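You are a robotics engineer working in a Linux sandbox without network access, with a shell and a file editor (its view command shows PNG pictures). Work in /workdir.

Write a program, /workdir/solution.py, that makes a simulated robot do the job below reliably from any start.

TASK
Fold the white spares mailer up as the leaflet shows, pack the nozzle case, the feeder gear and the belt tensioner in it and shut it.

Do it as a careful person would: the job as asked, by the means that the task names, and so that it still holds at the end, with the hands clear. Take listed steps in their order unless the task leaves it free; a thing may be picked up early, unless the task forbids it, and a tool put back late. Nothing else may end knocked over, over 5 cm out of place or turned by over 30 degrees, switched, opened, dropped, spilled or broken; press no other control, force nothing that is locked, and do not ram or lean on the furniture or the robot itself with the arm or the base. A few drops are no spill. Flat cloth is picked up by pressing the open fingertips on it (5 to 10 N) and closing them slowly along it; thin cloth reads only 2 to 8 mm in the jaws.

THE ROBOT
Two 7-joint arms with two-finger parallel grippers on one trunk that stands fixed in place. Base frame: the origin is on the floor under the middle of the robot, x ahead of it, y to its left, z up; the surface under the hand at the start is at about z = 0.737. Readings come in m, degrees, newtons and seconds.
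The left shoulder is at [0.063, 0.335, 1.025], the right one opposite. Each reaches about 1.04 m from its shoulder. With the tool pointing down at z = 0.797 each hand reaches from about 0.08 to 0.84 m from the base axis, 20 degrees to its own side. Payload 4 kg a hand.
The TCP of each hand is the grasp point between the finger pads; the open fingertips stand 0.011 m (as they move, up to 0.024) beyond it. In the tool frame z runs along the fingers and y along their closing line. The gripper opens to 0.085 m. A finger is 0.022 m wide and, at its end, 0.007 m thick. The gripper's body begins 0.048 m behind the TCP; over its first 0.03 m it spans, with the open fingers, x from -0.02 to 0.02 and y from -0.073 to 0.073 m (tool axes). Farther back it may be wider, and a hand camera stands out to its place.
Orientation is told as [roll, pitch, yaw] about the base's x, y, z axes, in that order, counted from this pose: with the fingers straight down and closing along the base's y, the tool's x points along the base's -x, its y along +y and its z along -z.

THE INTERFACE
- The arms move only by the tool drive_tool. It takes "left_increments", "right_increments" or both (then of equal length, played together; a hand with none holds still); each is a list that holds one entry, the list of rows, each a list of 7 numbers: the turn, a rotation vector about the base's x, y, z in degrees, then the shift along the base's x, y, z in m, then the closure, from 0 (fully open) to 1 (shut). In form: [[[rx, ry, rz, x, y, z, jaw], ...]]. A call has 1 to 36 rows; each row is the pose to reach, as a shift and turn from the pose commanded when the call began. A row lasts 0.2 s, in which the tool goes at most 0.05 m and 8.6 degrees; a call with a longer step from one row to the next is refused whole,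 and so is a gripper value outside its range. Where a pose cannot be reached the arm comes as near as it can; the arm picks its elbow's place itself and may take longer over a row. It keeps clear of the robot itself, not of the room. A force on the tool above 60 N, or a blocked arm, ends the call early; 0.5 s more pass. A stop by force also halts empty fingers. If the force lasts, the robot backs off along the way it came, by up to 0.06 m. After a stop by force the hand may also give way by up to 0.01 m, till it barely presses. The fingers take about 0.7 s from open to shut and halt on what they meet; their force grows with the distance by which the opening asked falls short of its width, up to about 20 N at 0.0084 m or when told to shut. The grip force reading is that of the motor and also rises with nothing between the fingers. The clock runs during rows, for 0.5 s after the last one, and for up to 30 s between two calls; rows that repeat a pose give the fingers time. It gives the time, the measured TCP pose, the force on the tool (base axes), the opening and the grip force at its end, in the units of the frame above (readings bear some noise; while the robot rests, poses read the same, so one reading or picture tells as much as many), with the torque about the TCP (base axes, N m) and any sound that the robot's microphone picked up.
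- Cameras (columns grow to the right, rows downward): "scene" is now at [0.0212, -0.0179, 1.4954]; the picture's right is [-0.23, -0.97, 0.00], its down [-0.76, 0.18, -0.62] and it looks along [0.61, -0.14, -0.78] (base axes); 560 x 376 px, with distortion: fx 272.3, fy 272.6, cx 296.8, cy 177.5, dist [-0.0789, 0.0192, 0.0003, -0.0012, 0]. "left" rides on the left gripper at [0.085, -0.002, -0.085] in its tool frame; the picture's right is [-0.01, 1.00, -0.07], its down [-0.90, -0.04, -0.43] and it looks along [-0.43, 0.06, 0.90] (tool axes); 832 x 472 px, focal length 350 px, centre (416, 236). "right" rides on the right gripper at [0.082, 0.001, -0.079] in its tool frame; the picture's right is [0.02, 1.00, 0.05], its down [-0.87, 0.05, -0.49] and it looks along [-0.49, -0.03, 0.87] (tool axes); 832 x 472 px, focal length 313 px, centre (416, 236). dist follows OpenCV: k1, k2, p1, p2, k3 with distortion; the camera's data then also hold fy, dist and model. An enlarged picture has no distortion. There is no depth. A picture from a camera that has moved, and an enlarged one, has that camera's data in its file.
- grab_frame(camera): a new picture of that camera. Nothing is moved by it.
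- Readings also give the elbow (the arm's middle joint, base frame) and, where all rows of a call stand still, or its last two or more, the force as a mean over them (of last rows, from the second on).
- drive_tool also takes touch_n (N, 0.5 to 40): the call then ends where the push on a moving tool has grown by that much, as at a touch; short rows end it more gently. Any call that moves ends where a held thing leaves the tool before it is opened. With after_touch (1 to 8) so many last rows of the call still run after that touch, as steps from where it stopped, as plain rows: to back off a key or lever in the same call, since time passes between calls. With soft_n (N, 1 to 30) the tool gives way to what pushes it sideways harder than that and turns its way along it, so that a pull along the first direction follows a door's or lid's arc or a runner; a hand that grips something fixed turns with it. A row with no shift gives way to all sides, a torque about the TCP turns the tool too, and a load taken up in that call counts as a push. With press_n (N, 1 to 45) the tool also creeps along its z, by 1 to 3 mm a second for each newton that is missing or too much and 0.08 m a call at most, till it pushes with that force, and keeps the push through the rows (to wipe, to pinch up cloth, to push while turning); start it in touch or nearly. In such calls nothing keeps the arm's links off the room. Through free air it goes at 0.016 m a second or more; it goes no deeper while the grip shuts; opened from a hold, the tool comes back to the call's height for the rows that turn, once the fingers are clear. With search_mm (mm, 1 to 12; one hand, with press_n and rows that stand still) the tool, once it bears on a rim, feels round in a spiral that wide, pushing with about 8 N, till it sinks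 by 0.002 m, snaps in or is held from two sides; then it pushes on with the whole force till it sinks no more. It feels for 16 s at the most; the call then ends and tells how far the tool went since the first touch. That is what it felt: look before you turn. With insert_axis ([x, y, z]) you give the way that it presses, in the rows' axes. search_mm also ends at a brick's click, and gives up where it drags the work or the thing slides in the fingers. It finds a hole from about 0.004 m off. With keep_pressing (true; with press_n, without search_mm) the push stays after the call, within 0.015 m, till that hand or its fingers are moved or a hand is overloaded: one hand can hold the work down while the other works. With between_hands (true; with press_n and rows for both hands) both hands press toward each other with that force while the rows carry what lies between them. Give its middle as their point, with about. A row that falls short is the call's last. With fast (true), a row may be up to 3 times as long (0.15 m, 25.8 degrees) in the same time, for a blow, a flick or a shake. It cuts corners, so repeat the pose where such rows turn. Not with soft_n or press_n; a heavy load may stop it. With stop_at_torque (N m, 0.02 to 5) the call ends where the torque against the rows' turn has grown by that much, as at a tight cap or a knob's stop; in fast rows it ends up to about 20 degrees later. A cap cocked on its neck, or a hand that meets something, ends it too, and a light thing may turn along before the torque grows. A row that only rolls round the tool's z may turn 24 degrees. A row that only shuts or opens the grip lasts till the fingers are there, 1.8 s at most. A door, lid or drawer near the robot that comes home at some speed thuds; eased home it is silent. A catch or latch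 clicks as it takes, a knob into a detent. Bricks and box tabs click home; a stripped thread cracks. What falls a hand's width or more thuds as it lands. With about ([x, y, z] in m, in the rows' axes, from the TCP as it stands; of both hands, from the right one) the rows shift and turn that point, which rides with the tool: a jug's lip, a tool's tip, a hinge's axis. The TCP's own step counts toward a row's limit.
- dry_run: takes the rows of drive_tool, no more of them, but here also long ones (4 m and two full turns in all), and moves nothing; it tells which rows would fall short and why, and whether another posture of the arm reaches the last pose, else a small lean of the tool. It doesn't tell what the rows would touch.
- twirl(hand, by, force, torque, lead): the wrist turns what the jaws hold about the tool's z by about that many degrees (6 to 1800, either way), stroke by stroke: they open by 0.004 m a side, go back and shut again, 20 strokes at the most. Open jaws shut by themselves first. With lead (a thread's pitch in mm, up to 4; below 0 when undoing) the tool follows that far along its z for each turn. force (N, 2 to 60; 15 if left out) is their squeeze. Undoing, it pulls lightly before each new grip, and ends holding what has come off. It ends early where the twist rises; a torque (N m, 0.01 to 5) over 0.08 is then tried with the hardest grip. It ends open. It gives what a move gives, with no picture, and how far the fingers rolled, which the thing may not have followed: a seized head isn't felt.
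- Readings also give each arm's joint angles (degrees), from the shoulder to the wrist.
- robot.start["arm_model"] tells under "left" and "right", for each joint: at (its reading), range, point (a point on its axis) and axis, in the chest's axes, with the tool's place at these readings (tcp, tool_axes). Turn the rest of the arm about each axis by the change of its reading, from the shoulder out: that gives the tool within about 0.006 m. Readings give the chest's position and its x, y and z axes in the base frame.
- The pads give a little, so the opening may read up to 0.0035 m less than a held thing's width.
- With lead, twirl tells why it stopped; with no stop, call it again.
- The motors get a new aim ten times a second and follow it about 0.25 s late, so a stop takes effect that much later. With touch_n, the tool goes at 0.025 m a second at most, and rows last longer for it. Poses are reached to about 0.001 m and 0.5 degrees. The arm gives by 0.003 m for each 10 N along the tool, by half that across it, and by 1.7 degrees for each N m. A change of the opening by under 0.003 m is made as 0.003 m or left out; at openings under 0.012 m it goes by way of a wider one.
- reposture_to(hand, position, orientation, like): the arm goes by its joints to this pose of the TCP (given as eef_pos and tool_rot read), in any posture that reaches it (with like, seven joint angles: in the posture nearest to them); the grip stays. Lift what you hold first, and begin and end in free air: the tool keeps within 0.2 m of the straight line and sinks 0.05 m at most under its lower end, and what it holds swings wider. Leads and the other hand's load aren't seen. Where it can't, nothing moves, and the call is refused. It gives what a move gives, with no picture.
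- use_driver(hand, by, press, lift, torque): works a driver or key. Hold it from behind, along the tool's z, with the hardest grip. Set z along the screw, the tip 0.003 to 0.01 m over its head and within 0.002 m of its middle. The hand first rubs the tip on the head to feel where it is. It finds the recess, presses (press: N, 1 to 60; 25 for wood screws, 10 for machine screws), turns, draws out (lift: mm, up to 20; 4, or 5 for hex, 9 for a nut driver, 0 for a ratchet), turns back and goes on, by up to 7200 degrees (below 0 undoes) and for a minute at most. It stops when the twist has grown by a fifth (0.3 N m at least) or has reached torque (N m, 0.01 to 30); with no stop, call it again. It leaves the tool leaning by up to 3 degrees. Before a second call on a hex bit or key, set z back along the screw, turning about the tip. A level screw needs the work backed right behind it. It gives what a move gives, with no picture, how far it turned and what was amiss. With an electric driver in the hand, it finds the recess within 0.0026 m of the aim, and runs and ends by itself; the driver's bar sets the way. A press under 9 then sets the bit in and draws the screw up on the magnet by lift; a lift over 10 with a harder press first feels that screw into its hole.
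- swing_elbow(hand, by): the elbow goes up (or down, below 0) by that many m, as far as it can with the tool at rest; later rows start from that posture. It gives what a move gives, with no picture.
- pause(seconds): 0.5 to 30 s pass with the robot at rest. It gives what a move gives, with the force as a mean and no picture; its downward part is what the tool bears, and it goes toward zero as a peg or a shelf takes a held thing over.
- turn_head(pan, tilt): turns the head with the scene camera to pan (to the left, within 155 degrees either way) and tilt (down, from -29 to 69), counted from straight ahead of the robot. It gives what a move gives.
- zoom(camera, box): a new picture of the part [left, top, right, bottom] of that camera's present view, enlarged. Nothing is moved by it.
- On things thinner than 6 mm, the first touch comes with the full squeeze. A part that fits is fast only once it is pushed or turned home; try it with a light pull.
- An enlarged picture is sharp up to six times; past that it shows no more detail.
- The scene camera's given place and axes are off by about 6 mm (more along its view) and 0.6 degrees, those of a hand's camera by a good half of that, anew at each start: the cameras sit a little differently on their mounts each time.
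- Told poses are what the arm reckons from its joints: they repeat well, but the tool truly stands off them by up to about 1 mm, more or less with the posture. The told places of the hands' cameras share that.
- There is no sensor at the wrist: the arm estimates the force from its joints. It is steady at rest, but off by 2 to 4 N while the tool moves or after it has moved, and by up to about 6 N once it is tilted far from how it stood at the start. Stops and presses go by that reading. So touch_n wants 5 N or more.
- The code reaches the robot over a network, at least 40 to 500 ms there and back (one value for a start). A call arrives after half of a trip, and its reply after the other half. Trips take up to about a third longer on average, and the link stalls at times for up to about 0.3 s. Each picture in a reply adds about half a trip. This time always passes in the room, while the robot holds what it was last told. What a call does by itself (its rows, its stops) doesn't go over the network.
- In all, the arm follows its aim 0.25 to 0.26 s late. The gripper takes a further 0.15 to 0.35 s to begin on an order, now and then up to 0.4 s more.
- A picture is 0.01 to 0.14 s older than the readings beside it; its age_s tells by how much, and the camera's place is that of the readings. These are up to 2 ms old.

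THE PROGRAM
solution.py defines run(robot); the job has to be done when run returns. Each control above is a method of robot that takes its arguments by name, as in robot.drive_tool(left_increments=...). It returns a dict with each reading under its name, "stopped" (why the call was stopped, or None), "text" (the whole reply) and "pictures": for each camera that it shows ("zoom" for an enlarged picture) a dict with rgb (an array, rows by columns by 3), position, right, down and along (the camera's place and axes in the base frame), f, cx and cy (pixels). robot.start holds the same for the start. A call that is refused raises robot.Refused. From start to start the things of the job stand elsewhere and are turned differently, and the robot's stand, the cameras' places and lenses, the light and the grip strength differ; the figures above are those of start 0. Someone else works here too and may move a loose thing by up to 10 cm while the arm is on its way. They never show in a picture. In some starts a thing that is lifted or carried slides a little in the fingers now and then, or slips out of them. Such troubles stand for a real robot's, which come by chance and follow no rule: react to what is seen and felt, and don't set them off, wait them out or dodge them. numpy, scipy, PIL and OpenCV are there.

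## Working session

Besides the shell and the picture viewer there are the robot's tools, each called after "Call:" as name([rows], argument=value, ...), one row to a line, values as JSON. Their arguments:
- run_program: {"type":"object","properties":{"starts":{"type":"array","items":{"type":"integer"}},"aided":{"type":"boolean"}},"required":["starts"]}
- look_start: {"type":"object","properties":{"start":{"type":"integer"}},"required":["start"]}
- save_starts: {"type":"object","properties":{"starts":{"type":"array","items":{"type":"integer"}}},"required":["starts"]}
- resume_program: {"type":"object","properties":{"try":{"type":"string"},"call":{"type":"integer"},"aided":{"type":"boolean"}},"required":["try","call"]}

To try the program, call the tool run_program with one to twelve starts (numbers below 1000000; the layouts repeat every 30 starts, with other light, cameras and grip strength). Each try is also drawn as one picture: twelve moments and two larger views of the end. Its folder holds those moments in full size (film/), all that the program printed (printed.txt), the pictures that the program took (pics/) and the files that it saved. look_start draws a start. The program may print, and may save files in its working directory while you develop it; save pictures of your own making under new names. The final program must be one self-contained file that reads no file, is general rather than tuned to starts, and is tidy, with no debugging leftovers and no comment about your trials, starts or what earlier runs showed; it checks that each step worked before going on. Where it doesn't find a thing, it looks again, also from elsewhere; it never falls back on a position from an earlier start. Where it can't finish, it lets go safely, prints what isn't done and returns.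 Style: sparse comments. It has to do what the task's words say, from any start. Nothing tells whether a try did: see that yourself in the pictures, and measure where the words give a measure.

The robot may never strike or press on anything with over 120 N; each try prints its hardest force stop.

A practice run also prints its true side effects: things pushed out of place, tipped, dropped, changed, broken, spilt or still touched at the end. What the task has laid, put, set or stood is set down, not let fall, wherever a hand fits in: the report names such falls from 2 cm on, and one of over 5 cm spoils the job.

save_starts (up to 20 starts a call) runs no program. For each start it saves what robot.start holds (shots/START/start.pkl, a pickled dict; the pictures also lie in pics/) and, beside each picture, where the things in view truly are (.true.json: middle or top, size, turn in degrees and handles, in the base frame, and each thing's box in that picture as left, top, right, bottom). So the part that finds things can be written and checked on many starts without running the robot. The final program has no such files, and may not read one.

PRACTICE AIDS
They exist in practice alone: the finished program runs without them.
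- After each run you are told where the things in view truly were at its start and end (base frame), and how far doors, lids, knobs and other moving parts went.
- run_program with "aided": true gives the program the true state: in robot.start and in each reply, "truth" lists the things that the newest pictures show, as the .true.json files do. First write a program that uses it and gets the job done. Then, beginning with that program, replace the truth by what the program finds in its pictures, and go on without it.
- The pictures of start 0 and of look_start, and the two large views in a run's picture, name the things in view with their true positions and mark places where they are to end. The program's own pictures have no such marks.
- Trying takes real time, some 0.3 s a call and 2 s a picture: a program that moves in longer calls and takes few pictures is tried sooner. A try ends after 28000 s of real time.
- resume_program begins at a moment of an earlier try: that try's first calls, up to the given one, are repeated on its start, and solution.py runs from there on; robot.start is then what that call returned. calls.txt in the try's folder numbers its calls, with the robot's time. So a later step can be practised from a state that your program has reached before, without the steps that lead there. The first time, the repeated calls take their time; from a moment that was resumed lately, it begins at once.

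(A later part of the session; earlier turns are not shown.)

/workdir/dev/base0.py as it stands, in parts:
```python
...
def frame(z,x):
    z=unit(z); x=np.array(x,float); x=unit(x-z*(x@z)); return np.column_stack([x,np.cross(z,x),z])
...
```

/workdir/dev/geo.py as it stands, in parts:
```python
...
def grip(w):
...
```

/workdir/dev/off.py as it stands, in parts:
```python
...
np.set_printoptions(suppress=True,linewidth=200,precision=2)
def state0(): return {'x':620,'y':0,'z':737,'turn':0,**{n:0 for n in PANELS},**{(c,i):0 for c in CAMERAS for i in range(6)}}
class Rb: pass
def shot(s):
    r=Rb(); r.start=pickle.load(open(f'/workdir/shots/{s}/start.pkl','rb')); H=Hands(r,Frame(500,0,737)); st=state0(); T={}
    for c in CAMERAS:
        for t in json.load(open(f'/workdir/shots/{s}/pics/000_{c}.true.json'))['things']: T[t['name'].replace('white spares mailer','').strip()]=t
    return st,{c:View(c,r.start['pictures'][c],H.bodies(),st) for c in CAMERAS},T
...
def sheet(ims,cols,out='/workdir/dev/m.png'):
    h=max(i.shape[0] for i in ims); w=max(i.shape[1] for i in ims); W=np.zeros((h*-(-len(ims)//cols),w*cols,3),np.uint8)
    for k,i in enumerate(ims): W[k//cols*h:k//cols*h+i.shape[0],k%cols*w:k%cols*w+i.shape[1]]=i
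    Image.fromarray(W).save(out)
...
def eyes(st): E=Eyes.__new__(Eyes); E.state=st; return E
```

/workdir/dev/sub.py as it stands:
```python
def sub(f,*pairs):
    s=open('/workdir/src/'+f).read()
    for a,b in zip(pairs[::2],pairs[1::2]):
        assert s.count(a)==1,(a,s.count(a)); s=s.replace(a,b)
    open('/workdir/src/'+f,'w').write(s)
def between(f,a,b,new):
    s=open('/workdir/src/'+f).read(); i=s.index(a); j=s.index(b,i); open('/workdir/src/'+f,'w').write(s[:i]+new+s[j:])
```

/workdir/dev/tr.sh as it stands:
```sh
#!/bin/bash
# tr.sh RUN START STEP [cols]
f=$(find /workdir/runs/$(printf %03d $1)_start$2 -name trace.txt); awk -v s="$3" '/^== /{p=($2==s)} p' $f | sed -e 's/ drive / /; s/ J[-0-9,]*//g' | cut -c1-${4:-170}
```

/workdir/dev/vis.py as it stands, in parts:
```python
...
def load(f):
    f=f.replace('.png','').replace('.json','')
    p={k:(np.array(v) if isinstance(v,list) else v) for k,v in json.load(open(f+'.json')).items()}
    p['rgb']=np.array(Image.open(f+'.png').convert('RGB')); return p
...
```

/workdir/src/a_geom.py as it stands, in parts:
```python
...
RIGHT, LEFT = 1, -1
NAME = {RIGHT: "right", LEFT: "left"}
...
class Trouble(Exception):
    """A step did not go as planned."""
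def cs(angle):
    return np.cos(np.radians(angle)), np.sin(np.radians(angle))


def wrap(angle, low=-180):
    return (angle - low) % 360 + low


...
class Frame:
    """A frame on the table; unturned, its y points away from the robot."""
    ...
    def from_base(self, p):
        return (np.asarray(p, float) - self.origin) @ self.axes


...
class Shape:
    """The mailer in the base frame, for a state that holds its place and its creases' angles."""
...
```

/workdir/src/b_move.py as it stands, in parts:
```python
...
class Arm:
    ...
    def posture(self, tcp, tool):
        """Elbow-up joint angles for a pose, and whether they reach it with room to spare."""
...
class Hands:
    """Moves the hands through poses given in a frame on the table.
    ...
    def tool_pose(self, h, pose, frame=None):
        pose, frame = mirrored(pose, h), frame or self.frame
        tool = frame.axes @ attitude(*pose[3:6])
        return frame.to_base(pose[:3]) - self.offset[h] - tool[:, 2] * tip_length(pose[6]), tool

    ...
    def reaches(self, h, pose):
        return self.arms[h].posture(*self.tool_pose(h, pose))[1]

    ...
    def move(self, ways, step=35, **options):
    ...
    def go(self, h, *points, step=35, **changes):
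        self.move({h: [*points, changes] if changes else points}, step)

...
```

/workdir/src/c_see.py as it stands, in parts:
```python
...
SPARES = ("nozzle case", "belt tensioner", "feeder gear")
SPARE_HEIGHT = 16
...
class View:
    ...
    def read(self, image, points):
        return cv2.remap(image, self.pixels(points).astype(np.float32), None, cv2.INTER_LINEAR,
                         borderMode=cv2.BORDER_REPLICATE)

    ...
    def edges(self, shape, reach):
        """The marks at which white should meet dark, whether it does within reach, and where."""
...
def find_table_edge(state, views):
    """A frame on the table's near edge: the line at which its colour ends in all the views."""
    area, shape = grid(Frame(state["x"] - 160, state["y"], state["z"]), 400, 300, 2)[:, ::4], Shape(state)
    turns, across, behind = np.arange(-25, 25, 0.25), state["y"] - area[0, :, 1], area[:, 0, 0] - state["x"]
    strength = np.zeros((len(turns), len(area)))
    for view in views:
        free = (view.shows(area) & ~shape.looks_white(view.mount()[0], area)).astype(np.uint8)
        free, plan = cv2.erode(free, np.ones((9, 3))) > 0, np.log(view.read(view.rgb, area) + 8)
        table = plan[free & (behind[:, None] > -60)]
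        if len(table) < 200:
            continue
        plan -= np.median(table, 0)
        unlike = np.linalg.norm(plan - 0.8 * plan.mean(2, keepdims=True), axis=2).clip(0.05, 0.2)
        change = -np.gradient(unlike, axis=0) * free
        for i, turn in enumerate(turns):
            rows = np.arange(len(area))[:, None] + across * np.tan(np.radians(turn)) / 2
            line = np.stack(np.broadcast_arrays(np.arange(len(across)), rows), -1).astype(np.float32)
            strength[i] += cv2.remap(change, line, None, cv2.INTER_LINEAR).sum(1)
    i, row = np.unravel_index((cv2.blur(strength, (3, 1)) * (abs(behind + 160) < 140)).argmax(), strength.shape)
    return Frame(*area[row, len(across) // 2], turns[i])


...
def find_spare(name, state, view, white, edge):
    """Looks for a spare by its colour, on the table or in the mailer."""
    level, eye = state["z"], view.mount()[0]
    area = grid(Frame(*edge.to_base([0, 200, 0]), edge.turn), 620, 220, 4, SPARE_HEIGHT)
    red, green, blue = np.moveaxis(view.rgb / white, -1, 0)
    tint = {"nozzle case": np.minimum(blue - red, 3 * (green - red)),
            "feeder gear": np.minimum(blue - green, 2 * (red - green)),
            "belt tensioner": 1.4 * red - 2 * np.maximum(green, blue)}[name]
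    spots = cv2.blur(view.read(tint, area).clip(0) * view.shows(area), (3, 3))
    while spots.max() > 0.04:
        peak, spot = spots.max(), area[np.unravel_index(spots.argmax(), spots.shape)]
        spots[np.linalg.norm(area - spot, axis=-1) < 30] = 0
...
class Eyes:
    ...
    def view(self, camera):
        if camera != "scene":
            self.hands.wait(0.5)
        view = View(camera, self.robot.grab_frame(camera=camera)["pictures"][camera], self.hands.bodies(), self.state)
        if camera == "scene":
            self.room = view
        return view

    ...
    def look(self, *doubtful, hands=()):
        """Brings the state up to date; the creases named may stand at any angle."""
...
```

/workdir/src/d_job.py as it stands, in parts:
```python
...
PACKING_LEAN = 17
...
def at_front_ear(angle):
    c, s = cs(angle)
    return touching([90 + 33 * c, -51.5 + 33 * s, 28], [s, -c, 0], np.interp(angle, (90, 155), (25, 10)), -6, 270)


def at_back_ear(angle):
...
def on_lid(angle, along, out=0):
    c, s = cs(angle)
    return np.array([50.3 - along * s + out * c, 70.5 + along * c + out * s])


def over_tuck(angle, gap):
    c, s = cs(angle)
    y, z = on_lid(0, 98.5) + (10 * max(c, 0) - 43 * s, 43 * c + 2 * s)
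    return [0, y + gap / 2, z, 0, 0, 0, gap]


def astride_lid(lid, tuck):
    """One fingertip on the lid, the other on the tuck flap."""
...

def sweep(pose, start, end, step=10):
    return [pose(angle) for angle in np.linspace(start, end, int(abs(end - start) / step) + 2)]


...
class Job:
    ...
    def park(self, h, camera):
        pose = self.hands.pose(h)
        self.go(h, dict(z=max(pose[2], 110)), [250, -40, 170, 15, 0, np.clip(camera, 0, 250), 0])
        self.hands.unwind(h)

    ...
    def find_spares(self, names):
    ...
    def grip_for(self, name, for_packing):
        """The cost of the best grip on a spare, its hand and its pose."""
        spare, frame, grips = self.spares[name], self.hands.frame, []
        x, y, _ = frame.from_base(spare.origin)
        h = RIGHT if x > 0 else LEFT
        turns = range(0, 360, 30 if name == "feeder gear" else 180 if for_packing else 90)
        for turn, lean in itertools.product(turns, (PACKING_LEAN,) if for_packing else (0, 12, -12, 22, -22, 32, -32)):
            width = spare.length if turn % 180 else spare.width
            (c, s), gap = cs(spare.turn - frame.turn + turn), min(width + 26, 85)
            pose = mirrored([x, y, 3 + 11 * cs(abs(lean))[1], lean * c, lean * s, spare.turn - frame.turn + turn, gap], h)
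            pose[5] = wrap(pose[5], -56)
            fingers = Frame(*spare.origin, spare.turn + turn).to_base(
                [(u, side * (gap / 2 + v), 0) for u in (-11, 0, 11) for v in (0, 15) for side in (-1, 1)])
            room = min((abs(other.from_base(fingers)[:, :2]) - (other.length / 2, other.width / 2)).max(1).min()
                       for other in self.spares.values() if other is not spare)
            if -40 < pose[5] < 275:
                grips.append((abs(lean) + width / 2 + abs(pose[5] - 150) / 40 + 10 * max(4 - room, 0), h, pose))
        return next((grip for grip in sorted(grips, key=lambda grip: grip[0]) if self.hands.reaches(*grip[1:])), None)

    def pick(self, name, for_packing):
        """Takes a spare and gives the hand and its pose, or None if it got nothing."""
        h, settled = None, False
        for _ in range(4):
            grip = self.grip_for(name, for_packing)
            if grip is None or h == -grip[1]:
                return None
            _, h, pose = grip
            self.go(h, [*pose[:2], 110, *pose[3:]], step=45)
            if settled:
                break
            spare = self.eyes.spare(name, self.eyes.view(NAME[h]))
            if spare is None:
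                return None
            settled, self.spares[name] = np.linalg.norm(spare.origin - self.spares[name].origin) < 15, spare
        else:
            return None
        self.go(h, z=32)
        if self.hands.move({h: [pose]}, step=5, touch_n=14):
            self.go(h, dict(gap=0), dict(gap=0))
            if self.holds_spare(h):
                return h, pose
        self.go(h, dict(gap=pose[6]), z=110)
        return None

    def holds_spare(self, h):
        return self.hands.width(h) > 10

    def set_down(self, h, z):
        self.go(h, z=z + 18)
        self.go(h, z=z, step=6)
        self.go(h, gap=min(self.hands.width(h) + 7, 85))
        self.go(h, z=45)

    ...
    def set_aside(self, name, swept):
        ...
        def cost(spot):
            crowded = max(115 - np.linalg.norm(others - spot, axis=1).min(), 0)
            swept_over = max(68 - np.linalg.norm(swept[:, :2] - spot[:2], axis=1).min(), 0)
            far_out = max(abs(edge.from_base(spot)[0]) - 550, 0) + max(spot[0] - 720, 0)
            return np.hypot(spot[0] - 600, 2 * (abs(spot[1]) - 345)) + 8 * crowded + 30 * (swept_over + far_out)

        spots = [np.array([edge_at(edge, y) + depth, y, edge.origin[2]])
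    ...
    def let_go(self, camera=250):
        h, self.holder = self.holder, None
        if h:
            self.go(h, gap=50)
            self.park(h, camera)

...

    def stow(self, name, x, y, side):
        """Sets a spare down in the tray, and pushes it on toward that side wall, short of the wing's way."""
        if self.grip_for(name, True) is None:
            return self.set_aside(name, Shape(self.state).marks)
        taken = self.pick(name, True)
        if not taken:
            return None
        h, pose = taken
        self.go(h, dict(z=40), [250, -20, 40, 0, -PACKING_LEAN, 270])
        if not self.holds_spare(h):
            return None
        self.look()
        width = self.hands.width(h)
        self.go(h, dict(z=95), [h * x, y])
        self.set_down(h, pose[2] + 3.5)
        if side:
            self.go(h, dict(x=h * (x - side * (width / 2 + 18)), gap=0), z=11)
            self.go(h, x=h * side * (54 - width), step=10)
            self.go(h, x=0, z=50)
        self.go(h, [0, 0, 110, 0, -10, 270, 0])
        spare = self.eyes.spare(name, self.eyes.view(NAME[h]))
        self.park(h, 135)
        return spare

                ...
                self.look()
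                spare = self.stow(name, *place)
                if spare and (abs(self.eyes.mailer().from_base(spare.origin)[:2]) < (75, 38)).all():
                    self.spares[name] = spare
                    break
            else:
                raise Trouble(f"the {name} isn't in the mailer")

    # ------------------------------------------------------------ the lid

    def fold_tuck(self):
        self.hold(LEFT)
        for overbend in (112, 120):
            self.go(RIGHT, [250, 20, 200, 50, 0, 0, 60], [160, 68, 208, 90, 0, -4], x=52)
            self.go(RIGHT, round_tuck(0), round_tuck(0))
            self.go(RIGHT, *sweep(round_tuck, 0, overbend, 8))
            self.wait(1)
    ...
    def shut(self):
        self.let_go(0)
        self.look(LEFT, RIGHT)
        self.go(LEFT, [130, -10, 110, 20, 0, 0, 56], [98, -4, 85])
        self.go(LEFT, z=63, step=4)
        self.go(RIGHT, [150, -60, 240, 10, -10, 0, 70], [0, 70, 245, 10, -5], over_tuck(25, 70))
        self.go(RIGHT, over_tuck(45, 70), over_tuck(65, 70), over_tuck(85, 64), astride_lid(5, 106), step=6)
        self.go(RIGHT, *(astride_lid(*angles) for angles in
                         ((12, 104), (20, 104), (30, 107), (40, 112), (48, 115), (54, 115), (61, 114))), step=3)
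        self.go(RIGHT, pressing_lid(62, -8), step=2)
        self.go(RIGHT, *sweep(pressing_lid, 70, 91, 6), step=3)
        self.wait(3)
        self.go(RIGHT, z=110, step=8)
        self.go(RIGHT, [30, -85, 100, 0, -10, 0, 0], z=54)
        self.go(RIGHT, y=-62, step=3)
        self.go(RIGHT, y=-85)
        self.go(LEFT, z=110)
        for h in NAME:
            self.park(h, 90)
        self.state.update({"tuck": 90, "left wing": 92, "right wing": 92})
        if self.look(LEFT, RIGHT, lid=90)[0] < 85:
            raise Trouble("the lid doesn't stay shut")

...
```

```bash
cd /workdir && dev/tr.sh 42 15 1 150 | grep -v 'pause view' | sed 's/ | .*//' | cut -c1-120; echo; dev/tr.sh 42 17 9 200 | grep -v 'pause view' | sed 's/ | [-0-9,]* y[-0-9]* t[0-9]*//' | awk '/belt tensioner scene/{p=1} p' | head -32 | cut -c1-150
```

```text
== 1 make room
t63 stand_back:814 R 450,-270,220 w0 F-0,-1,-1 L 450,-270,220 w0 F-3,0,-2
  spare nozzle case scene#8 [499.9 472. ] 133 58x41 err [ 0.9 -2. ] 0
  spare belt tensioner scene#8 [842.9 -26.3] 135 58x25 err [-0.1  1.7] 2
  spare feeder gear scene#8 [674.7 -75.4] 135 36x35 err [-0.3  1.6] -4
  look t63 #1 ok 233/22 err -0.9,-0.7,-0.3
t68 pick:895 R 75,116,112 w61 F-2,-0,1
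  spare feeder gear right#10 [674.8 -76.2] 83 41x40 err [-0.2  0.8] -56
t72 pick:895 R 76,115,111 w66 F-1,0,1
t73 pick:904 R 76,116,33 w66 F-1,0,1
t75 pick:905 R 76,114,3 w66 F0,1,1
t77 pick:906 R 76,115,5 w43 F-1,-0,2
t80 set_aside:940 R 345,88,40 w43 F-1,0,0
t81 set_down:916 R 345,88,22 w43 F-1,1,1
t82 set_down:917 R 345,88,4 w43 F-1,-1,2
t84 set_down:918 R 345,88,4 w50 F-1,-1,1
t85 set_down:919 R 345,88,46 w50 F-0,-1,-1
t88 stand_back:814 R 450,-269,221 w0 F-0,0,1 L 450,-271,219 w0 F0,-3,-2
  spare nozzle case scene#11 [499.8 472. ] 134 58x41 err [ 0.8 -2. ] 1
  spare belt tensioner scene#11 [842.7 -26.4] 135 59x25 err [-0.3  1.6] 2
  spare feeder gear scene#11 [ 647.7 -342.8] 0 36x34 err [-0.3  3.2] 41
  look t88 #2 ok 232/22 err -0.9,-0.8,-0.3
t94 pick:895 R 27,283,111 w51 F1,2,2
  spare belt tensioner right#13 [843.9 -26.3] 133 63x28 err [0.9 1.7] 0
t98 pick:895 R 26,284,110 w54 F0,2,2
t100 pick:904 R 26,284,32 w54 F-0,1,2
t101 pick:905 R 26,284,9 w54 F-0,1,1
t103 pick:906 R 26,284,9 w28 F-1,1,2
t106 set_aside:940 R 344,87,40 w28 F-1,1,1
t107 set_down:916 R 344,88,27 w28 F-1,1,3
t108 set_down:917 R 344,89,24 w28 F-1,-6,26
t111 set_down:918 R 346,90,21 w36 F1,-0,19
t112 set_down:919 R 345,88,46 w34 F-2,2,2
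t113 set_down:919 R 345,88,45 w34 F-2,2,2
t116 stand_back:814 R 450,-270,220 w0 F0,1,-0 L 450,-271,219 w0 F-2,0,-2
  spare nozzle case scene#14 [499.7 471.9] 133 57x41 err [ 0.7 -2.1] -0
  spare belt tensioner scene#14 [ 659.5 -349. ] 135 62x27 err [12.5 -3. ] 2
  spare feeder gear scene#14 
t120 find_spares:860 R 380,100,300 w0 F-1,0,1
  spare feeder gear right#15 
t125 stand_back:814 R 450,-270,220 w0 F-0,0,1 L 450,-270,219 w0 F-2,-3,-2
t128 find_spares:860 L 379,99,299 w0 F-2,-2,-0
  spare feeder gear left#16 
t133 stand_back:814 R 450,-270,220 w0 F-1,1,0 L 450,-271,219 w0 F-5,-1,-0
t137 find_spares:860 R 201,100,300 w0 F-0,0,1
  spare feeder gear right#17 
t143 stand_back:814 R 451,-269,220 w0 F-1,0,0 L 450,-271,219 w0 F-1,-1,-3
t147 find_spares:860 L 201,99,299 w0 F-2,-1,-2
  spare feeder gear left#18 
t153 stand_back:814 R 450,-270,220 w0 F-2,1,-0 L 450,-270,219 w0 F-1,-0,-3
!! Trouble("can't find the feeder gear")
t154 give_up:1221 R 450,-270,221 w30 F-2,1,-0
t156 give_up:1222 R 450,-270,260 w30 F-1,-0,-0
t157 give_up:1221 L 450,-270,219 w30 F-1,-1,-3
t158 give_up:1222 L 450,-270,260 w30 F-2,-2,-3

  spare belt tensioner scene#64 [ 563.3 -503.9] 111 60x25 err [1.3 2.1] 0
  look t539 #30 ok 160/25 err 1.8,-1.1,-0.3
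t542 pick:895 R 506,21,110 w51 F-1,-1,2 
  spare belt tensioner right#66 [ 561.  -504.8] 111 56x26 err [-1.   1.2] -0
t544 pick:895 R 507,18,111 w51 F-1,-0,2 
t545 pick:904 R 506,17,33 w51 F-0,0,1 
t547 pick:905 R 507,18,7 w51 F-0,0,2 
t548 pick:906 R 507,18,7 w25 F-1,-0,1 
t554 stow:1133 R 250,-20,42 w25 F3,-0,-0 
  look t554 #31 ok 164/24 err 1.6,-1.3,-0.2
t556 stow:1138 R 74,-6,97 w0 F2,-1,-1  HEARD thud STOP stopped in row 8 (right hand): the held thing left the tool; the comma
t557 stow:1138 R 6,0,95 w0 F2,-1,-1 
t558 set_down:916 R 6,-0,28 w0 F0,-0,0 
t560 set_down:917 R 6,-0,9 w0 F0,-0,1 
t561 set_down:918 R 6,0,9 w8 F1,-0,0 
t562 set_down:919 R 7,-0,44 w8 F1,-3,-0 
t563 stow:1144 R 0,-1,110 w0 F1,-0,-0 
  spare belt tensioner right#68 
t569 stow:1146 R 251,-40,170 w0 F-0,-0,-0 
t572 stand_back:814 R 451,-270,220 w0 F-0,-1,0 L 449,-269,220 w0 F0,-0,0 
  spare belt tensioner scene#69 [ 530.  -139.2] 90 56x27 err [ 3.  -1.2] -1
  look t572 #32 ok 166/22 err 1.6,-1.3,-0.2
t575 pick:895 R 141,-15,109 w53 F0,-0,1 
  spare belt tensioner right#71 [ 526.5 -136.3] 90 56x25 err [-0.5  1.7] -1
t578 pick:895 R 138,-18,110 w50 F-0,0,-0 
t579 pick:904 R 138,-19,33 w50 F1,-1,5 
t580 pick:905 R 138,-18,32 w50 F1,-0,2  STOP stopped in row 4 (right hand): the force on the tool changed by as muc
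t581 pick:909 R 138,-18,109 w50 F-0,-0,-1 
t585 stand_back:814 R 450,-271,219 w0 F-0,1,-1 L 450,-269,220 w0 F0,-1,0 
  spare belt tensioner scene#72 [ 530.5 -138.7] 90 54x26 err [ 3.5 -0.7] -1
  look t585 #33 ok 164/23 err 1.6,-1.2,-0.3
t588 pick:895 R 142,-15,109 w52 F0,-2,1 
```

```bash
cd /workdir; python3 - <<'EOF'
exec(open('dev/off.py').read())
ims=[]
for s in (15,10,9,0,23,24):
    im=np.array(Image.open(f'shots/{s}/pics/000_scene.png').convert('RGB')); cv2.putText(im,str(s),(5,20),0,.7,(255,255,0),2); ims.append(im)
sheet(ims,3)
EOF
```

```text
(no output)
```

View /workdir/dev/m.png

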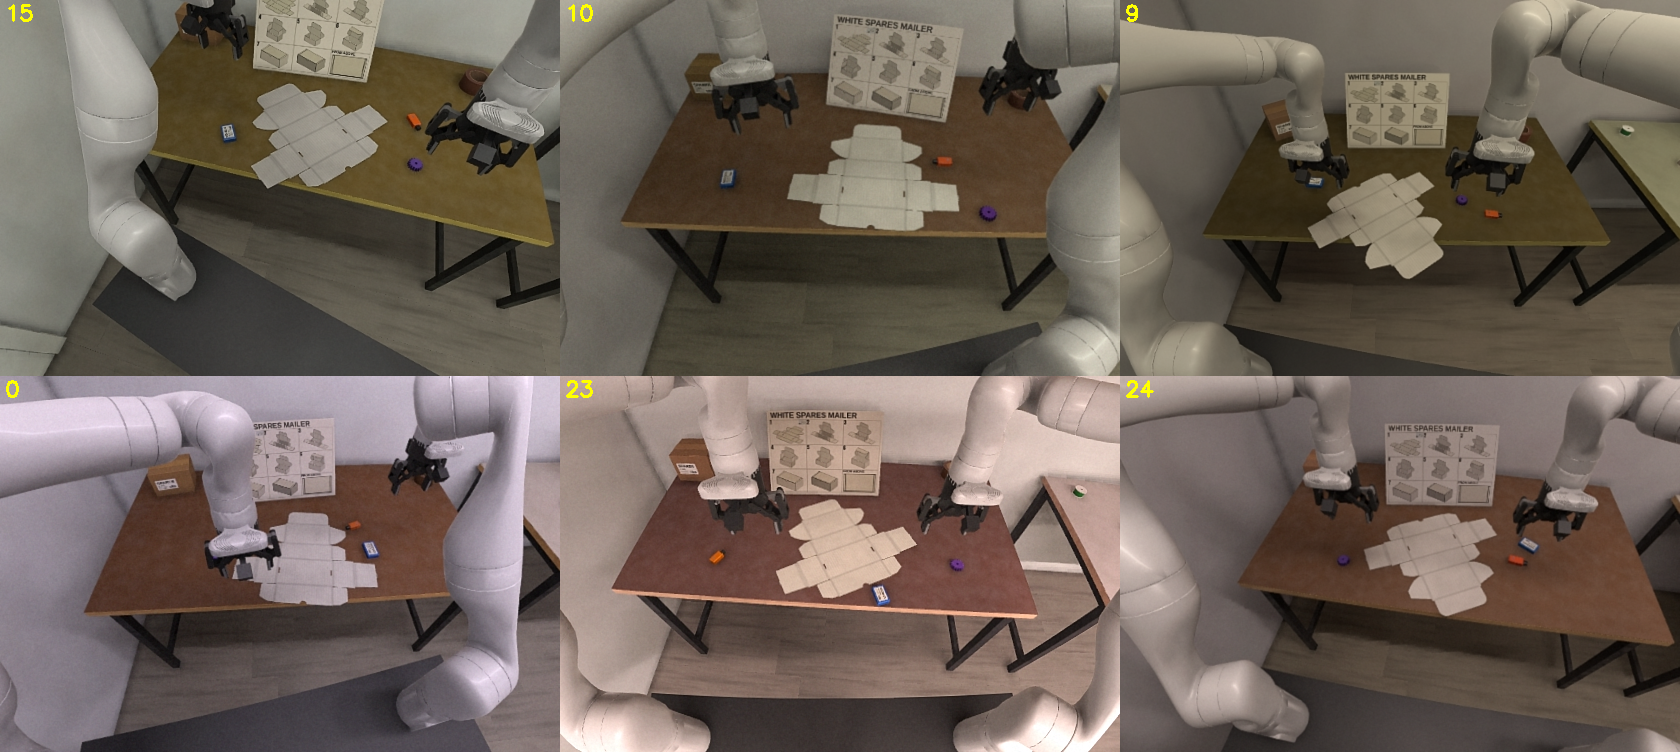

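```bash
cd /workdir && sed -i 's/for c in CAMERAS for i in range(6)}}/for c in CAMERAS for i in range(8)}}/' dev/off.py && python3 - <<'EOF'
exec(open('dev/off.py').read())
E=json.load(open('dev/edges.json'))
def back(v,u,z):
    p=cv2.undistortPoints(np.array([[u]],float),np.array([[v.focal[0],0,v.centre[0]],[0,v.focal[1],v.centre[1]],[0,0,1]]),np.array(v.distortion,float))[0,0]
    d=np.r_[p,1]@v.told_axes; return v.told_eye+d*(z-v.told_eye[2])/d[2]
for s,pts in ((23,[(53,214),(476,237)]),(9,[(84,234),(488,241)]),(24,[(119,204),(556,266)]),(15,[(553,242)]),(0,[(85,233)]),(10,[(62,220)])):
    st,V,T=shot(s); z=T['']['centre'][2]*1000-1.5; P=[back(V['scene'],u,z) for u in pts]; c=np.array(T['']['centre'])*1000
    print(s,[p[:2].round() for p in P],c[:2].round(),E[str(s)] if isinstance(E,dict) else E[s], np.linalg.norm(P[0]-P[-1]).round())
print([k for k in T if 'wall' not in k and 'ear' not in k])
for s in range(30):
    st,V,T=shot(s); c=np.array(T['']['centre'])*1000
    e=E[str(s)] if isinstance(E,dict) else E[s]
    print(s,c[:2].round(),'turn %.0f'%wrap(T['']['yaw']+90),np.round(e,2),{k[:6]:(np.array(t['centre'])[:2]*1000).round().astype(int).tolist() for k,t in T.items() if k in SPARES})
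EOF
```

```text
23 [array([496., 733.]), array([ 399., -623.])] [604. -55.] [0.446, 4.5] 1359.0
9 [array([405., 676.]), array([ 593., -649.])] [619. 137.] [0.494, -8.5] 1339.0
24 [array([407., 659.]), array([ 420., -689.])] [680.  64.] [0.395, -1.0] 1348.0
15 [array([ 620., -474.])] [618. 200.] [0.494, -15.0] 0.0
0 [array([541., 551.])] [ 521. -166.] [0.44, 9.0] 0.0
10 [array([644., 524.])] [ 594. -183.] [0.521, 13.0] 0.0
['', 'nozzle case', 'inside', 'belt tensioner']
0 [ 521. -166.] turn -17 [0.44 9.  ] {'nozzle': [555, -413], 'feeder': [638, 111], 'belt t': [679, -393]}
1 [ 565. -136.] turn -12 [0.46 2.  ] {'nozzle': [599, 264], 'feeder': [577, -469], 'belt t': [843, -345]}
2 [ 724. -113.] turn 164 [ 0.46 13.5 ] {'nozzle': [529, -271], 'feeder': [741, 185], 'belt t': [422, -341]}
3 [588.  48.] turn 40 [  0.47 -14.5 ] {'nozzle': [611, 517], 'feeder': [626, -286], 'belt t': [810, -105]}
4 [ 627. -115.] turn 16 [0.45 2.5 ] {'nozzle': [552, -482], 'feeder': [661, 259], 'belt t': [722, -423]}
5 [585.  13.] turn -39 [ 0.46 -7.5 ] {'nozzle': [801, -233], 'feeder': [641, -285], 'belt t': [587, 323]}
6 [ 620. -176.] turn 19 [ 0.48 13.  ] {'nozzle': [474, -470], 'feeder': [573, -500], 'belt t': [796, 101]}
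7 [585. -40.] turn -34 [0.46 6.5 ] {'nozzle': [662, -431], 'feeder': [809, 109], 'belt t': [507, -370]}
8 [552. 101.] turn 23 [ 0.43 -8.5 ] {'nozzle': [679, -274], 'feeder': [525, 367], 'belt t': [515, -166]}
9 [619. 137.] turn -137 [ 0.49 -8.5 ] {'nozzle': [688, 381], 'feeder': [688, -165], 'belt t': [641, -273]}
10 [ 594. -183.] turn -16 [ 0.52 13.  ] {'nozzle': [718, 223], 'feeder': [459, -469], 'belt t': [664, -411]}
11 [531.  -8.] turn 25 [  0.41 -10.  ] {'nozzle': [605, 299], 'feeder': [726, -199], 'belt t': [667, -310]}
12 [609.  87.] turn -9 [ 0.49 -2.5 ] {'nozzle': [773, -238], 'feeder': [625, 365], 'belt t': [673, -244]}
13 [601. -16.] turn -136 [ 0.43 -0.5 ] {'nozzle': [535, 204], 'feeder': [609, -320], 'belt t': [558, -358]}
14 [541. -91.] turn -30 [0.42 9.5 ] {'nozzle': [623, 181], 'feeder': [587, -426], 'belt t': [704, -314]}
15 [618. 200.] turn 63 [  0.49 -15.  ] {'nozzle': [499, 474], 'feeder': [675, -77], 'belt t': [843, -28]}
16 [527. 140.] turn 4 [  0.43 -10.5 ] {'nozzle': [644, 375], 'feeder': [732, -150], 'belt t': [581, -149]}
17 [ 608. -185.] turn 114 [0.43 8.  ] {'nozzle': [520, -448], 'feeder': [576, 192], 'belt t': [562, -506]}
18 [ 597. -126.] turn -47 [0.46 9.  ] {'nozzle': [508, -508], 'feeder': [623, 196], 'belt t': [658, -392]}
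19 [596.  62.] turn 39 [ 0.48 -9.5 ] {'nozzle': [603, -183], 'feeder': [727, -273], 'belt t': [695, 437]}
20 [570.   1.] turn -23 [0.48 7.5 ] {'nozzle': [656, -369], 'feeder': [771, 237], 'belt t': [526, -294]}
21 [596. -70.] turn 6 [0.49 6.  ] {'nozzle': [775, 205], 'feeder': [678, -369], 'belt t': [565, -376]}
22 [559.  68.] turn 11 [ 0.41 -3.  ] {'nozzle': [604, 411], 'feeder': [683, -117], 'belt t': [794, -97]}
23 [604. -55.] turn 24 [0.45 4.5 ] {'nozzle': [458, -145], 'feeder': [569, -406], 'belt t': [606, 379]}
24 [680.  64.] turn -152 [ 0.4 -1. ] {'nozzle': [714, -276], 'feeder': [546, 347], 'belt t': [637, -234]}
25 [526.  91.] turn -1 [ 0.43 -3.  ] {'nozzle': [496, -236], 'feeder': [718, -269], 'belt t': [628, 450]}
26 [701. -11.] turn 166 [ 0.52 -2.  ] {'nozzle': [641, 293], 'feeder': [563, -337], 'belt t': [659, -307]}
27 [ 639. -118.] turn 17 [ 0.48 12.5 ] {'nozzle': [691, 166], 'feeder': [713, -474], 'belt t': [497, -480]}
28 [609. 212.] turn 7 [  0.44 -12.5 ] {'nozzle': [474, 388], 'feeder': [549, -224], 'belt t': [666, -75]}
29 [ 610. -132.] turn 21 [0.41 6.5 ] {'nozzle': [695, 182], 'feeder': [703, -411], 'belt t': [487, -321]}
```

```bash
cd /workdir && ls runs/042_start17 | head -30; grep -l -i 'thud' runs/*/trace.txt runs/*/printed.txt 2>/dev/null; grep -c 'set_down' runs/*/trace.txt | grep -v ':0' | awk -F: '{n+=$2/4; k++} END{print k,n}'
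```

```text
calls.txt
ck00.pkl
ck01.pkl
ck02.pkl
ck03.pkl
ck04.pkl
ck05.pkl
ck06.pkl
ck07.pkl
ck08.pkl
ck09.pkl
film
film.png
looks.pkl
pics
printed.txt
solution.py
trace.txt
runs/042_start17/trace.txt
runs/024_start21/printed.txt
19 63.25
```

```bash
cd /workdir && python3 - <<'EOF'
exec(open('dev/sub.py').read())
f='src/d_job.py'
sub(f,'''    c, s = cs(angle)
    y, z = on_lid(0, 98.5) + (10 * max(c, 0) - 43 * s, 43 * c + 2 * s)
    return [0, y + gap / 2, z, 0, 0, 0, gap]
''','''    (c, s), lean = cs(angle), np.interp(angle, (25, 85), (13, 2))
    front = on_lid(0, 98.5) + (10 * max(c, 0) - 43 * s, 43 * c + 2 * s)
    return [0, *(front + np.array(cs(lean)) * gap / 2), 0, -lean, 0, gap]
''')
sub(f,"[150, -60, 240, 10, -10, 0, 70], [0, 70, 245, 10, -5], over_tuck(25, 70))","[150, -60, 240, 10, -10, 0, 70], [0, 70, 248, 10, -15], over_tuck(25, 70))")
EOF
cat dev/sub.py; cat > dev/t1.py <<'EOF'
exec(open('dev/off.py').read()); exec(open('src/d_job.py').read())
r=Rb(); r.start=pickle.load(open('shots/9/start.pkl','rb'))
for x in (500,560,615):
    H=Hands(r,Frame(x,0,747))
    print(x,[H.arms[1].posture(*H.tool_pose(1,p))[0][3:6].round().astype(int).tolist() for p in ([150, -60, 240, 10, -10, 0, 70], [0, 70, 248, 10, -15,0,70], over_tuck(25, 70),over_tuck(45, 70), over_tuck(65, 70), over_tuck(85, 64), astride_lid(5, 106))])
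EOF
python3 dev/t1.py; grep -h -o 'J-\?[0-9]*,' runs/042_start10/trace.txt | tr -d 'J,' | sort -n | head -5; grep -E ' J([0-9]|[123][0-9]),' runs/042_start10/trace.txt runs/042_start9/trace.txt | cut -c1-120
```

```text
def sub(f,*pairs):
    s=open('/workdir/src/'+f).read()
    for a,b in zip(pairs[::2],pairs[1::2]):
        assert s.count(a)==1,(a,s.count(a)); s=s.replace(a,b)
    open('/workdir/src/'+f,'w').write(s)
def between(f,a,b,new):
    s=open('/workdir/src/'+f).read(); i=s.index(a); j=s.index(b,i); open('/workdir/src/'+f,'w').write(s[:i]+new+s[j:])
500 [[107, -8, 51], [77, -3, 56], [51, -3, 83], [56, -3, 80], [61, -3, 77], [65, -3, 74], [70, -4, 70]]
560 [[98, -9, 54], [65, -4, 61], [29, -2, 94], [37, -2, 90], [43, -3, 85], [49, -3, 82], [55, -3, 77]]
615 [[88, -9, 57], [50, -5, 68], [2, -4, 117], [2, -2, 115], [15, -1, 101], [26, -2, 93], [37, -3, 86]]
1
3
3
27
31
runs/042_start10/trace.txt:t45 drive views_of_blank:849 R 130,50,170 w0 F-1,1,0 J60,24,78,10 L 130,49,169 w0 F2,1,-0 J27
runs/042_start10/trace.txt:t107 drive square_up:973 R 308,-76,49 w0 F-0,-1,1 J108,17,38,-34 L -55,144,52 w0 F1,-0,-1 J33
runs/042_start10/trace.txt:t163 drive get_under_lid:1037 R 57,243,25 w0 F-3,-1,-2 J33,-17,53,101 | 7,-2,72 y0 t16  fw=81
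runs/042_start10/trace.txt:t189 drive fold_back:1050 R 149,205,89 w0 F-2,-1,-1 J39,-17,63,97 L 14,7,6 w86 F-1,-1,20 J84,
runs/042_start10/trace.txt:t226 drive fold_back:1063 R 190,153,167 w0 F-2,-1,-1 J31,-17,84,90 L 160,1,6 w73 F-1,-4,24 J8
runs/042_start10/trace.txt:t498 drive pick:895 L 343,48,111 w61 F1,1,-1 J35,22,99,-1 | -0,-2,2 y-0 t0 
runs/042_start10/trace.txt:t502 drive pick:895 L 344,46,110 w65 F2,1,-1 J36,22,98,-2 | -0,-2,2 y-0 t0 
runs/042_start10/trace.txt:t740 drive shut:1199 R 1,74,216 w71 F-1,1,1 J3,-13,106,-117 | 1,-1,2 y-0 t0  ['right hand out
runs/042_start10/trace.txt:t740 drive give_up:1221 R 1,74,216 w71 F-1,1,1 J3,-13,106,-117 | 1,-1,2 y-0 t0 
runs/042_start10/trace.txt:t742 drive give_up:1222 R 2,73,224 w71 F-1,-1,-0 J1,-14,108,-118 | 1,-1,2 y-0 t0  ['right han
runs/042_start9/trace.txt:t45 drive views_of_blank:849 R 130,50,169 w0 F1,0,-0 J25,3,94,3 L 130,50,169 w0 F-1,1,1 J52,20
runs/042_start9/trace.txt:t121 drive square_up:973 R 22,111,51 w0 F-0,0,0 J39,6,76,14 L 296,6,49 w0 F0,0,-0 J91,6,48,-52
runs/042_start9/trace.txt:t128 drive square_up:978 R 53,258,2 w0 F-1,1,4 J34,16,55,69 L 54,-40,0 w0 F-4,2,5 J87,-10,45,-
runs/042_start9/trace.txt:t129 drive square_up:980 R 59,265,53 w0 F-1,0,0 J33,15,58,70 L 58,-49,50 w0 F-1,1,0 J88,-9,50,
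runs/042_start9/trace.txt:t137 drive square_up:973 R 77,-41,50 w0 F-1,0,1 J89,-24,53,-96 L 80,254,52 w0 F-1,-1,0 J33,31,
runs/042_start9/trace.txt:t610 drive pick:895 R 357,140,111 w60 F1,-1,0 J13,29,104,56 | 1,-1,2 y0 t0 
runs/042_start9/trace.txt:t613 drive pick:895 R 360,139,110 w64 F2,0,-1 J33,31,91,65 | 1,-1,2 y0 t0 
runs/042_start9/trace.txt:t615 drive pick:904 R 360,138,32 w64 F1,-1,0 J39,33,82,61 | 1,-1,2 y0 t0 
runs/042_start9/trace.txt:t619 drive pick:906 R 360,139,6 w40 F2,0,-0 J39,33,80,60 | 1,-1,2 y0 t0 
runs/042_start9/trace.txt:t830 drive shut:1199 R 0,75,212 w70 F-1,1,1 J4,-15,107,-119 | 2,-1,2 y0 t0  ['right hand out o
runs/042_start9/trace.txt:t831 drive give_up:1221 R 0,75,212 w70 F-0,1,0 J4,-15,107,-119 | 2,-1,2 y0 t0 
runs/042_start9/trace.txt:t832 drive give_up:1222 R 2,74,220 w70 F-1,1,-0 J2,-15,109,-119 | 2,-1,2 y0 t0  ['right hand oTraceback (most recent call last):
  File "<stdin>", line 3, in <module>
  File "<string>", line 2, in sub
FileNotFoundError: [Errno 2] No such file or directory: '/workdir/src/src/d_job.py'
```

```bash
cd /workdir && python3 - <<'EOF'
exec(open('dev/sub.py').read())
f='d_job.py'
sub(f,'''    c, s = cs(angle)
    y, z = on_lid(0, 98.5) + (10 * max(c, 0) - 43 * s, 43 * c + 2 * s)
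    return [0, y + gap / 2, z, 0, 0, 0, gap]
''','''    (c, s), lean = cs(angle), np.interp(angle, (25, 85), (13, 3))
    front = on_lid(0, 98.5) + (10 * max(c, 0) - 43 * s, 43 * c + 2 * s)
    return [0, *(front + np.array(cs(lean)) * gap / 2), 0, -lean, 0, gap]
''',
"[150, -60, 240, 10, -10, 0, 70], [0, 70, 245, 10, -5], over_tuck(25, 70))","[150, -60, 240, 10, -10, 0, 70], [0, 70, 250, 10, -16], over_tuck(25, 70))",
'''        return next((grip for grip in sorted(grips, key=lambda grip: grip[0]) if self.hands.reaches(*grip[1:])), None)
''','''        for cost, h, pose in sorted(grips, key=lambda grip: grip[0]):
            if self.hands.reaches(h, pose) and self.hands.reaches(h, above(pose)):
                return cost, h, pose
        return None
''',
"self.go(h, [*pose[:2], 110, *pose[3:]], step=45)","self.go(h, above(pose), step=45)",
'''def sweep(pose''','''def above(pose):
    return [*pose[:2], 110, *pose[3:]]


def sweep(pose''',
'''        self.go(h, z=z + 18)
        self.go(h, z=z, step=6)
''','''        self.go(h, z=z + 24)
        self.hands.move({h: [dict(z=z)]}, step=3, touch_n=9)
''',
'''            crowded = max(115 - np.linalg.norm(others - spot, axis=1).min(), 0)
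            swept_over = max(68 - np.linalg.norm(swept[:, :2] - spot[:2], axis=1).min(), 0)
            far_out = max(abs(edge.from_base(spot)[0]) - 550, 0) + max(spot[0] - 720, 0)
            return np.hypot(spot[0] - 600, 2 * (abs(spot[1]) - 345)) + 8 * crowded + 30 * (swept_over + far_out)
''','''            crowded = np.interp(np.linalg.norm(others - spot, axis=1).min(), (0, 85, 115), (9000, 240, 0))
            swept_over = max(68 - np.linalg.norm(swept[:, :2] - spot[:2], axis=1).min(), 0)
            far_out = max(abs(edge.from_base(spot)[0]) - 540, 0) + max(spot[0] - 720, 0) / 5
            return np.hypot(spot[0] - 600, 2 * (abs(spot[1]) - 345)) + crowded + 30 * (swept_over + far_out)
''')
sub('c_see.py','''    return Frame(*area[row, len(across) // 2], turns[i])
''','''    normal = np.array(cs(turns[i]))
    return Frame(*normal * (area[row, len(across) // 2, :2] @ normal), state["z"], turns[i])
''','''    """A frame on the table's near edge: the line at which its colour ends in all the views."""''','''    """A frame at the nearest point of the table's edge: the line at which its colour ends in all the views."""''',
"edge.turn), 620, 220, 4, SPARE_HEIGHT)","edge.turn), 600, 220, 4, SPARE_HEIGHT)")
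between(f,'    def stow(self','    # ------------------------------------------------------------ the lid','''    def drag_clear(self, name):
        """Draws a spare that lies close by a side wall out into the open."""
        x, y, _ = self.hands.frame.from_base(self.spares[name].origin)
        h = RIGHT if x > 0 else LEFT
        self.go(h, [260, y, 110, 28, -4, 0, 85], dict(z=45), x=abs(x) + 30)
        spare = self.eyes.spare(name, self.eyes.view(NAME[h])) or self.spares[name]
        x, y, _ = self.hands.frame.from_base(spare.origin)
        x = max(abs(x) - 3, 109)
        self.go(h, [x + 12, y, 35])
        if self.hands.move({h: [[x, y, 10]]}, step=3, touch_n=12):
            self.go(h, dict(gap=0), dict(gap=0))
            self.go(h, [260, -15, 12], step=12)
        self.go(h, gap=85)
        self.go(h, x=260, z=80)

    def stow(self, name, x, y):
        """Sets a spare down at this place in the tray; gives the hand, and the width that it held to the end."""
        taken = self.pick(name, True)
        if not taken:
            return None
        h, pose = taken
        self.go(h, dict(z=40), [250, -20, 40, 0, -PACKING_LEAN, 270])
        if not self.holds_spare(h):
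            return None
        self.look()
        self.go(h, dict(z=95), [h * x, y])
        width = self.holds_spare(h) and self.hands.width(h)
        if width:
            self.set_down(h, pose[2] + 3.5)
        return h, width

    def look_inside(self, h, name):
        """The place of a spare in the tray and its extent from side to side, if it lies there."""
        self.go(h, dict(z=95), [0, 0, 110, 0, -10, 270, 0])
        spare = self.eyes.spare(name, self.eyes.view(NAME[h]))
        if spare is None:
            return None
        (x, y, _), (c, s) = self.hands.frame.from_base(spare.origin), np.abs(cs(spare.turn - self.state["turn"]))
        extent = spare.length + 3 if name == "feeder gear" else c * spare.length + s * spare.width
        return (x, y, extent) if abs(x) < 80 and abs(y) < 48 else None

    def put_in(self, name, x, y):
        for _ in range(6):
            self.find_spares([name])
            self.look()
            if abs(self.hands.frame.from_base(self.spares[name].origin)[0]) < 215:
                self.drag_clear(name)
            elif self.grip_for(name, True) is None:
                self.set_aside(name, Shape(self.state).marks)
            elif (stowed := self.stow(name, x, y)) and (seen := self.look_inside(stowed[0], name)):
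                return stowed[0], *seen[:2], stowed[1] or seen[2]
            elif stowed:
                self.park(stowed[0], 135)
        raise Trouble(f"the {name} isn't in the mailer")

    def push_aside(self, h, x, y, width):
        """Pushes a spare in the tray on toward the nearer side wall, short of the wing's way; gives that side."""
        side = RIGHT if x > 0 else LEFT
        if abs(x) + width / 2 < 62:
            self.go(h, [h * side * (abs(x) - width / 2 - 15), np.clip(y - 3, -15, 22), 45, 0, -np.interp(y, (-10, 20), (5, 17))])
            if self.hands.move({h: [dict(z=11)]}, step=4, touch_n=10):
                self.go(h, x=h * side * (55 - width), step=10)
            self.go(h, dict(x=0, z=50), z=110)
        self.park(h, 135)
        return side

    def pack(self):
        self.let_go(135)
        side = self.push_aside(*self.put_in("feeder gear", 12, 22))
        self.push_aside(*self.put_in("nozzle case", -15 * side, -5))
        self.park(self.put_in("belt tensioner", 3 * side, -5)[0], 135)

''')
EOF
python3 dev/t1.py; python3 --version
```

```text
500 [[107, -8, 51], [77, -3, 56], [69, 4, 64], [69, 2, 66], [69, 0, 68], [68, -2, 70], [70, -4, 70]]
560 [[98, -9, 54], [65, -4, 61], [55, 3, 70], [55, 1, 73], [54, 0, 75], [54, -2, 77], [55, -3, 77]]
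615 [[88, -9, 57], [50, -5, 68], [38, 2, 79], [37, 1, 81], [36, 0, 84], [35, -1, 86], [37, -3, 86]]
Python 3.13.15
```

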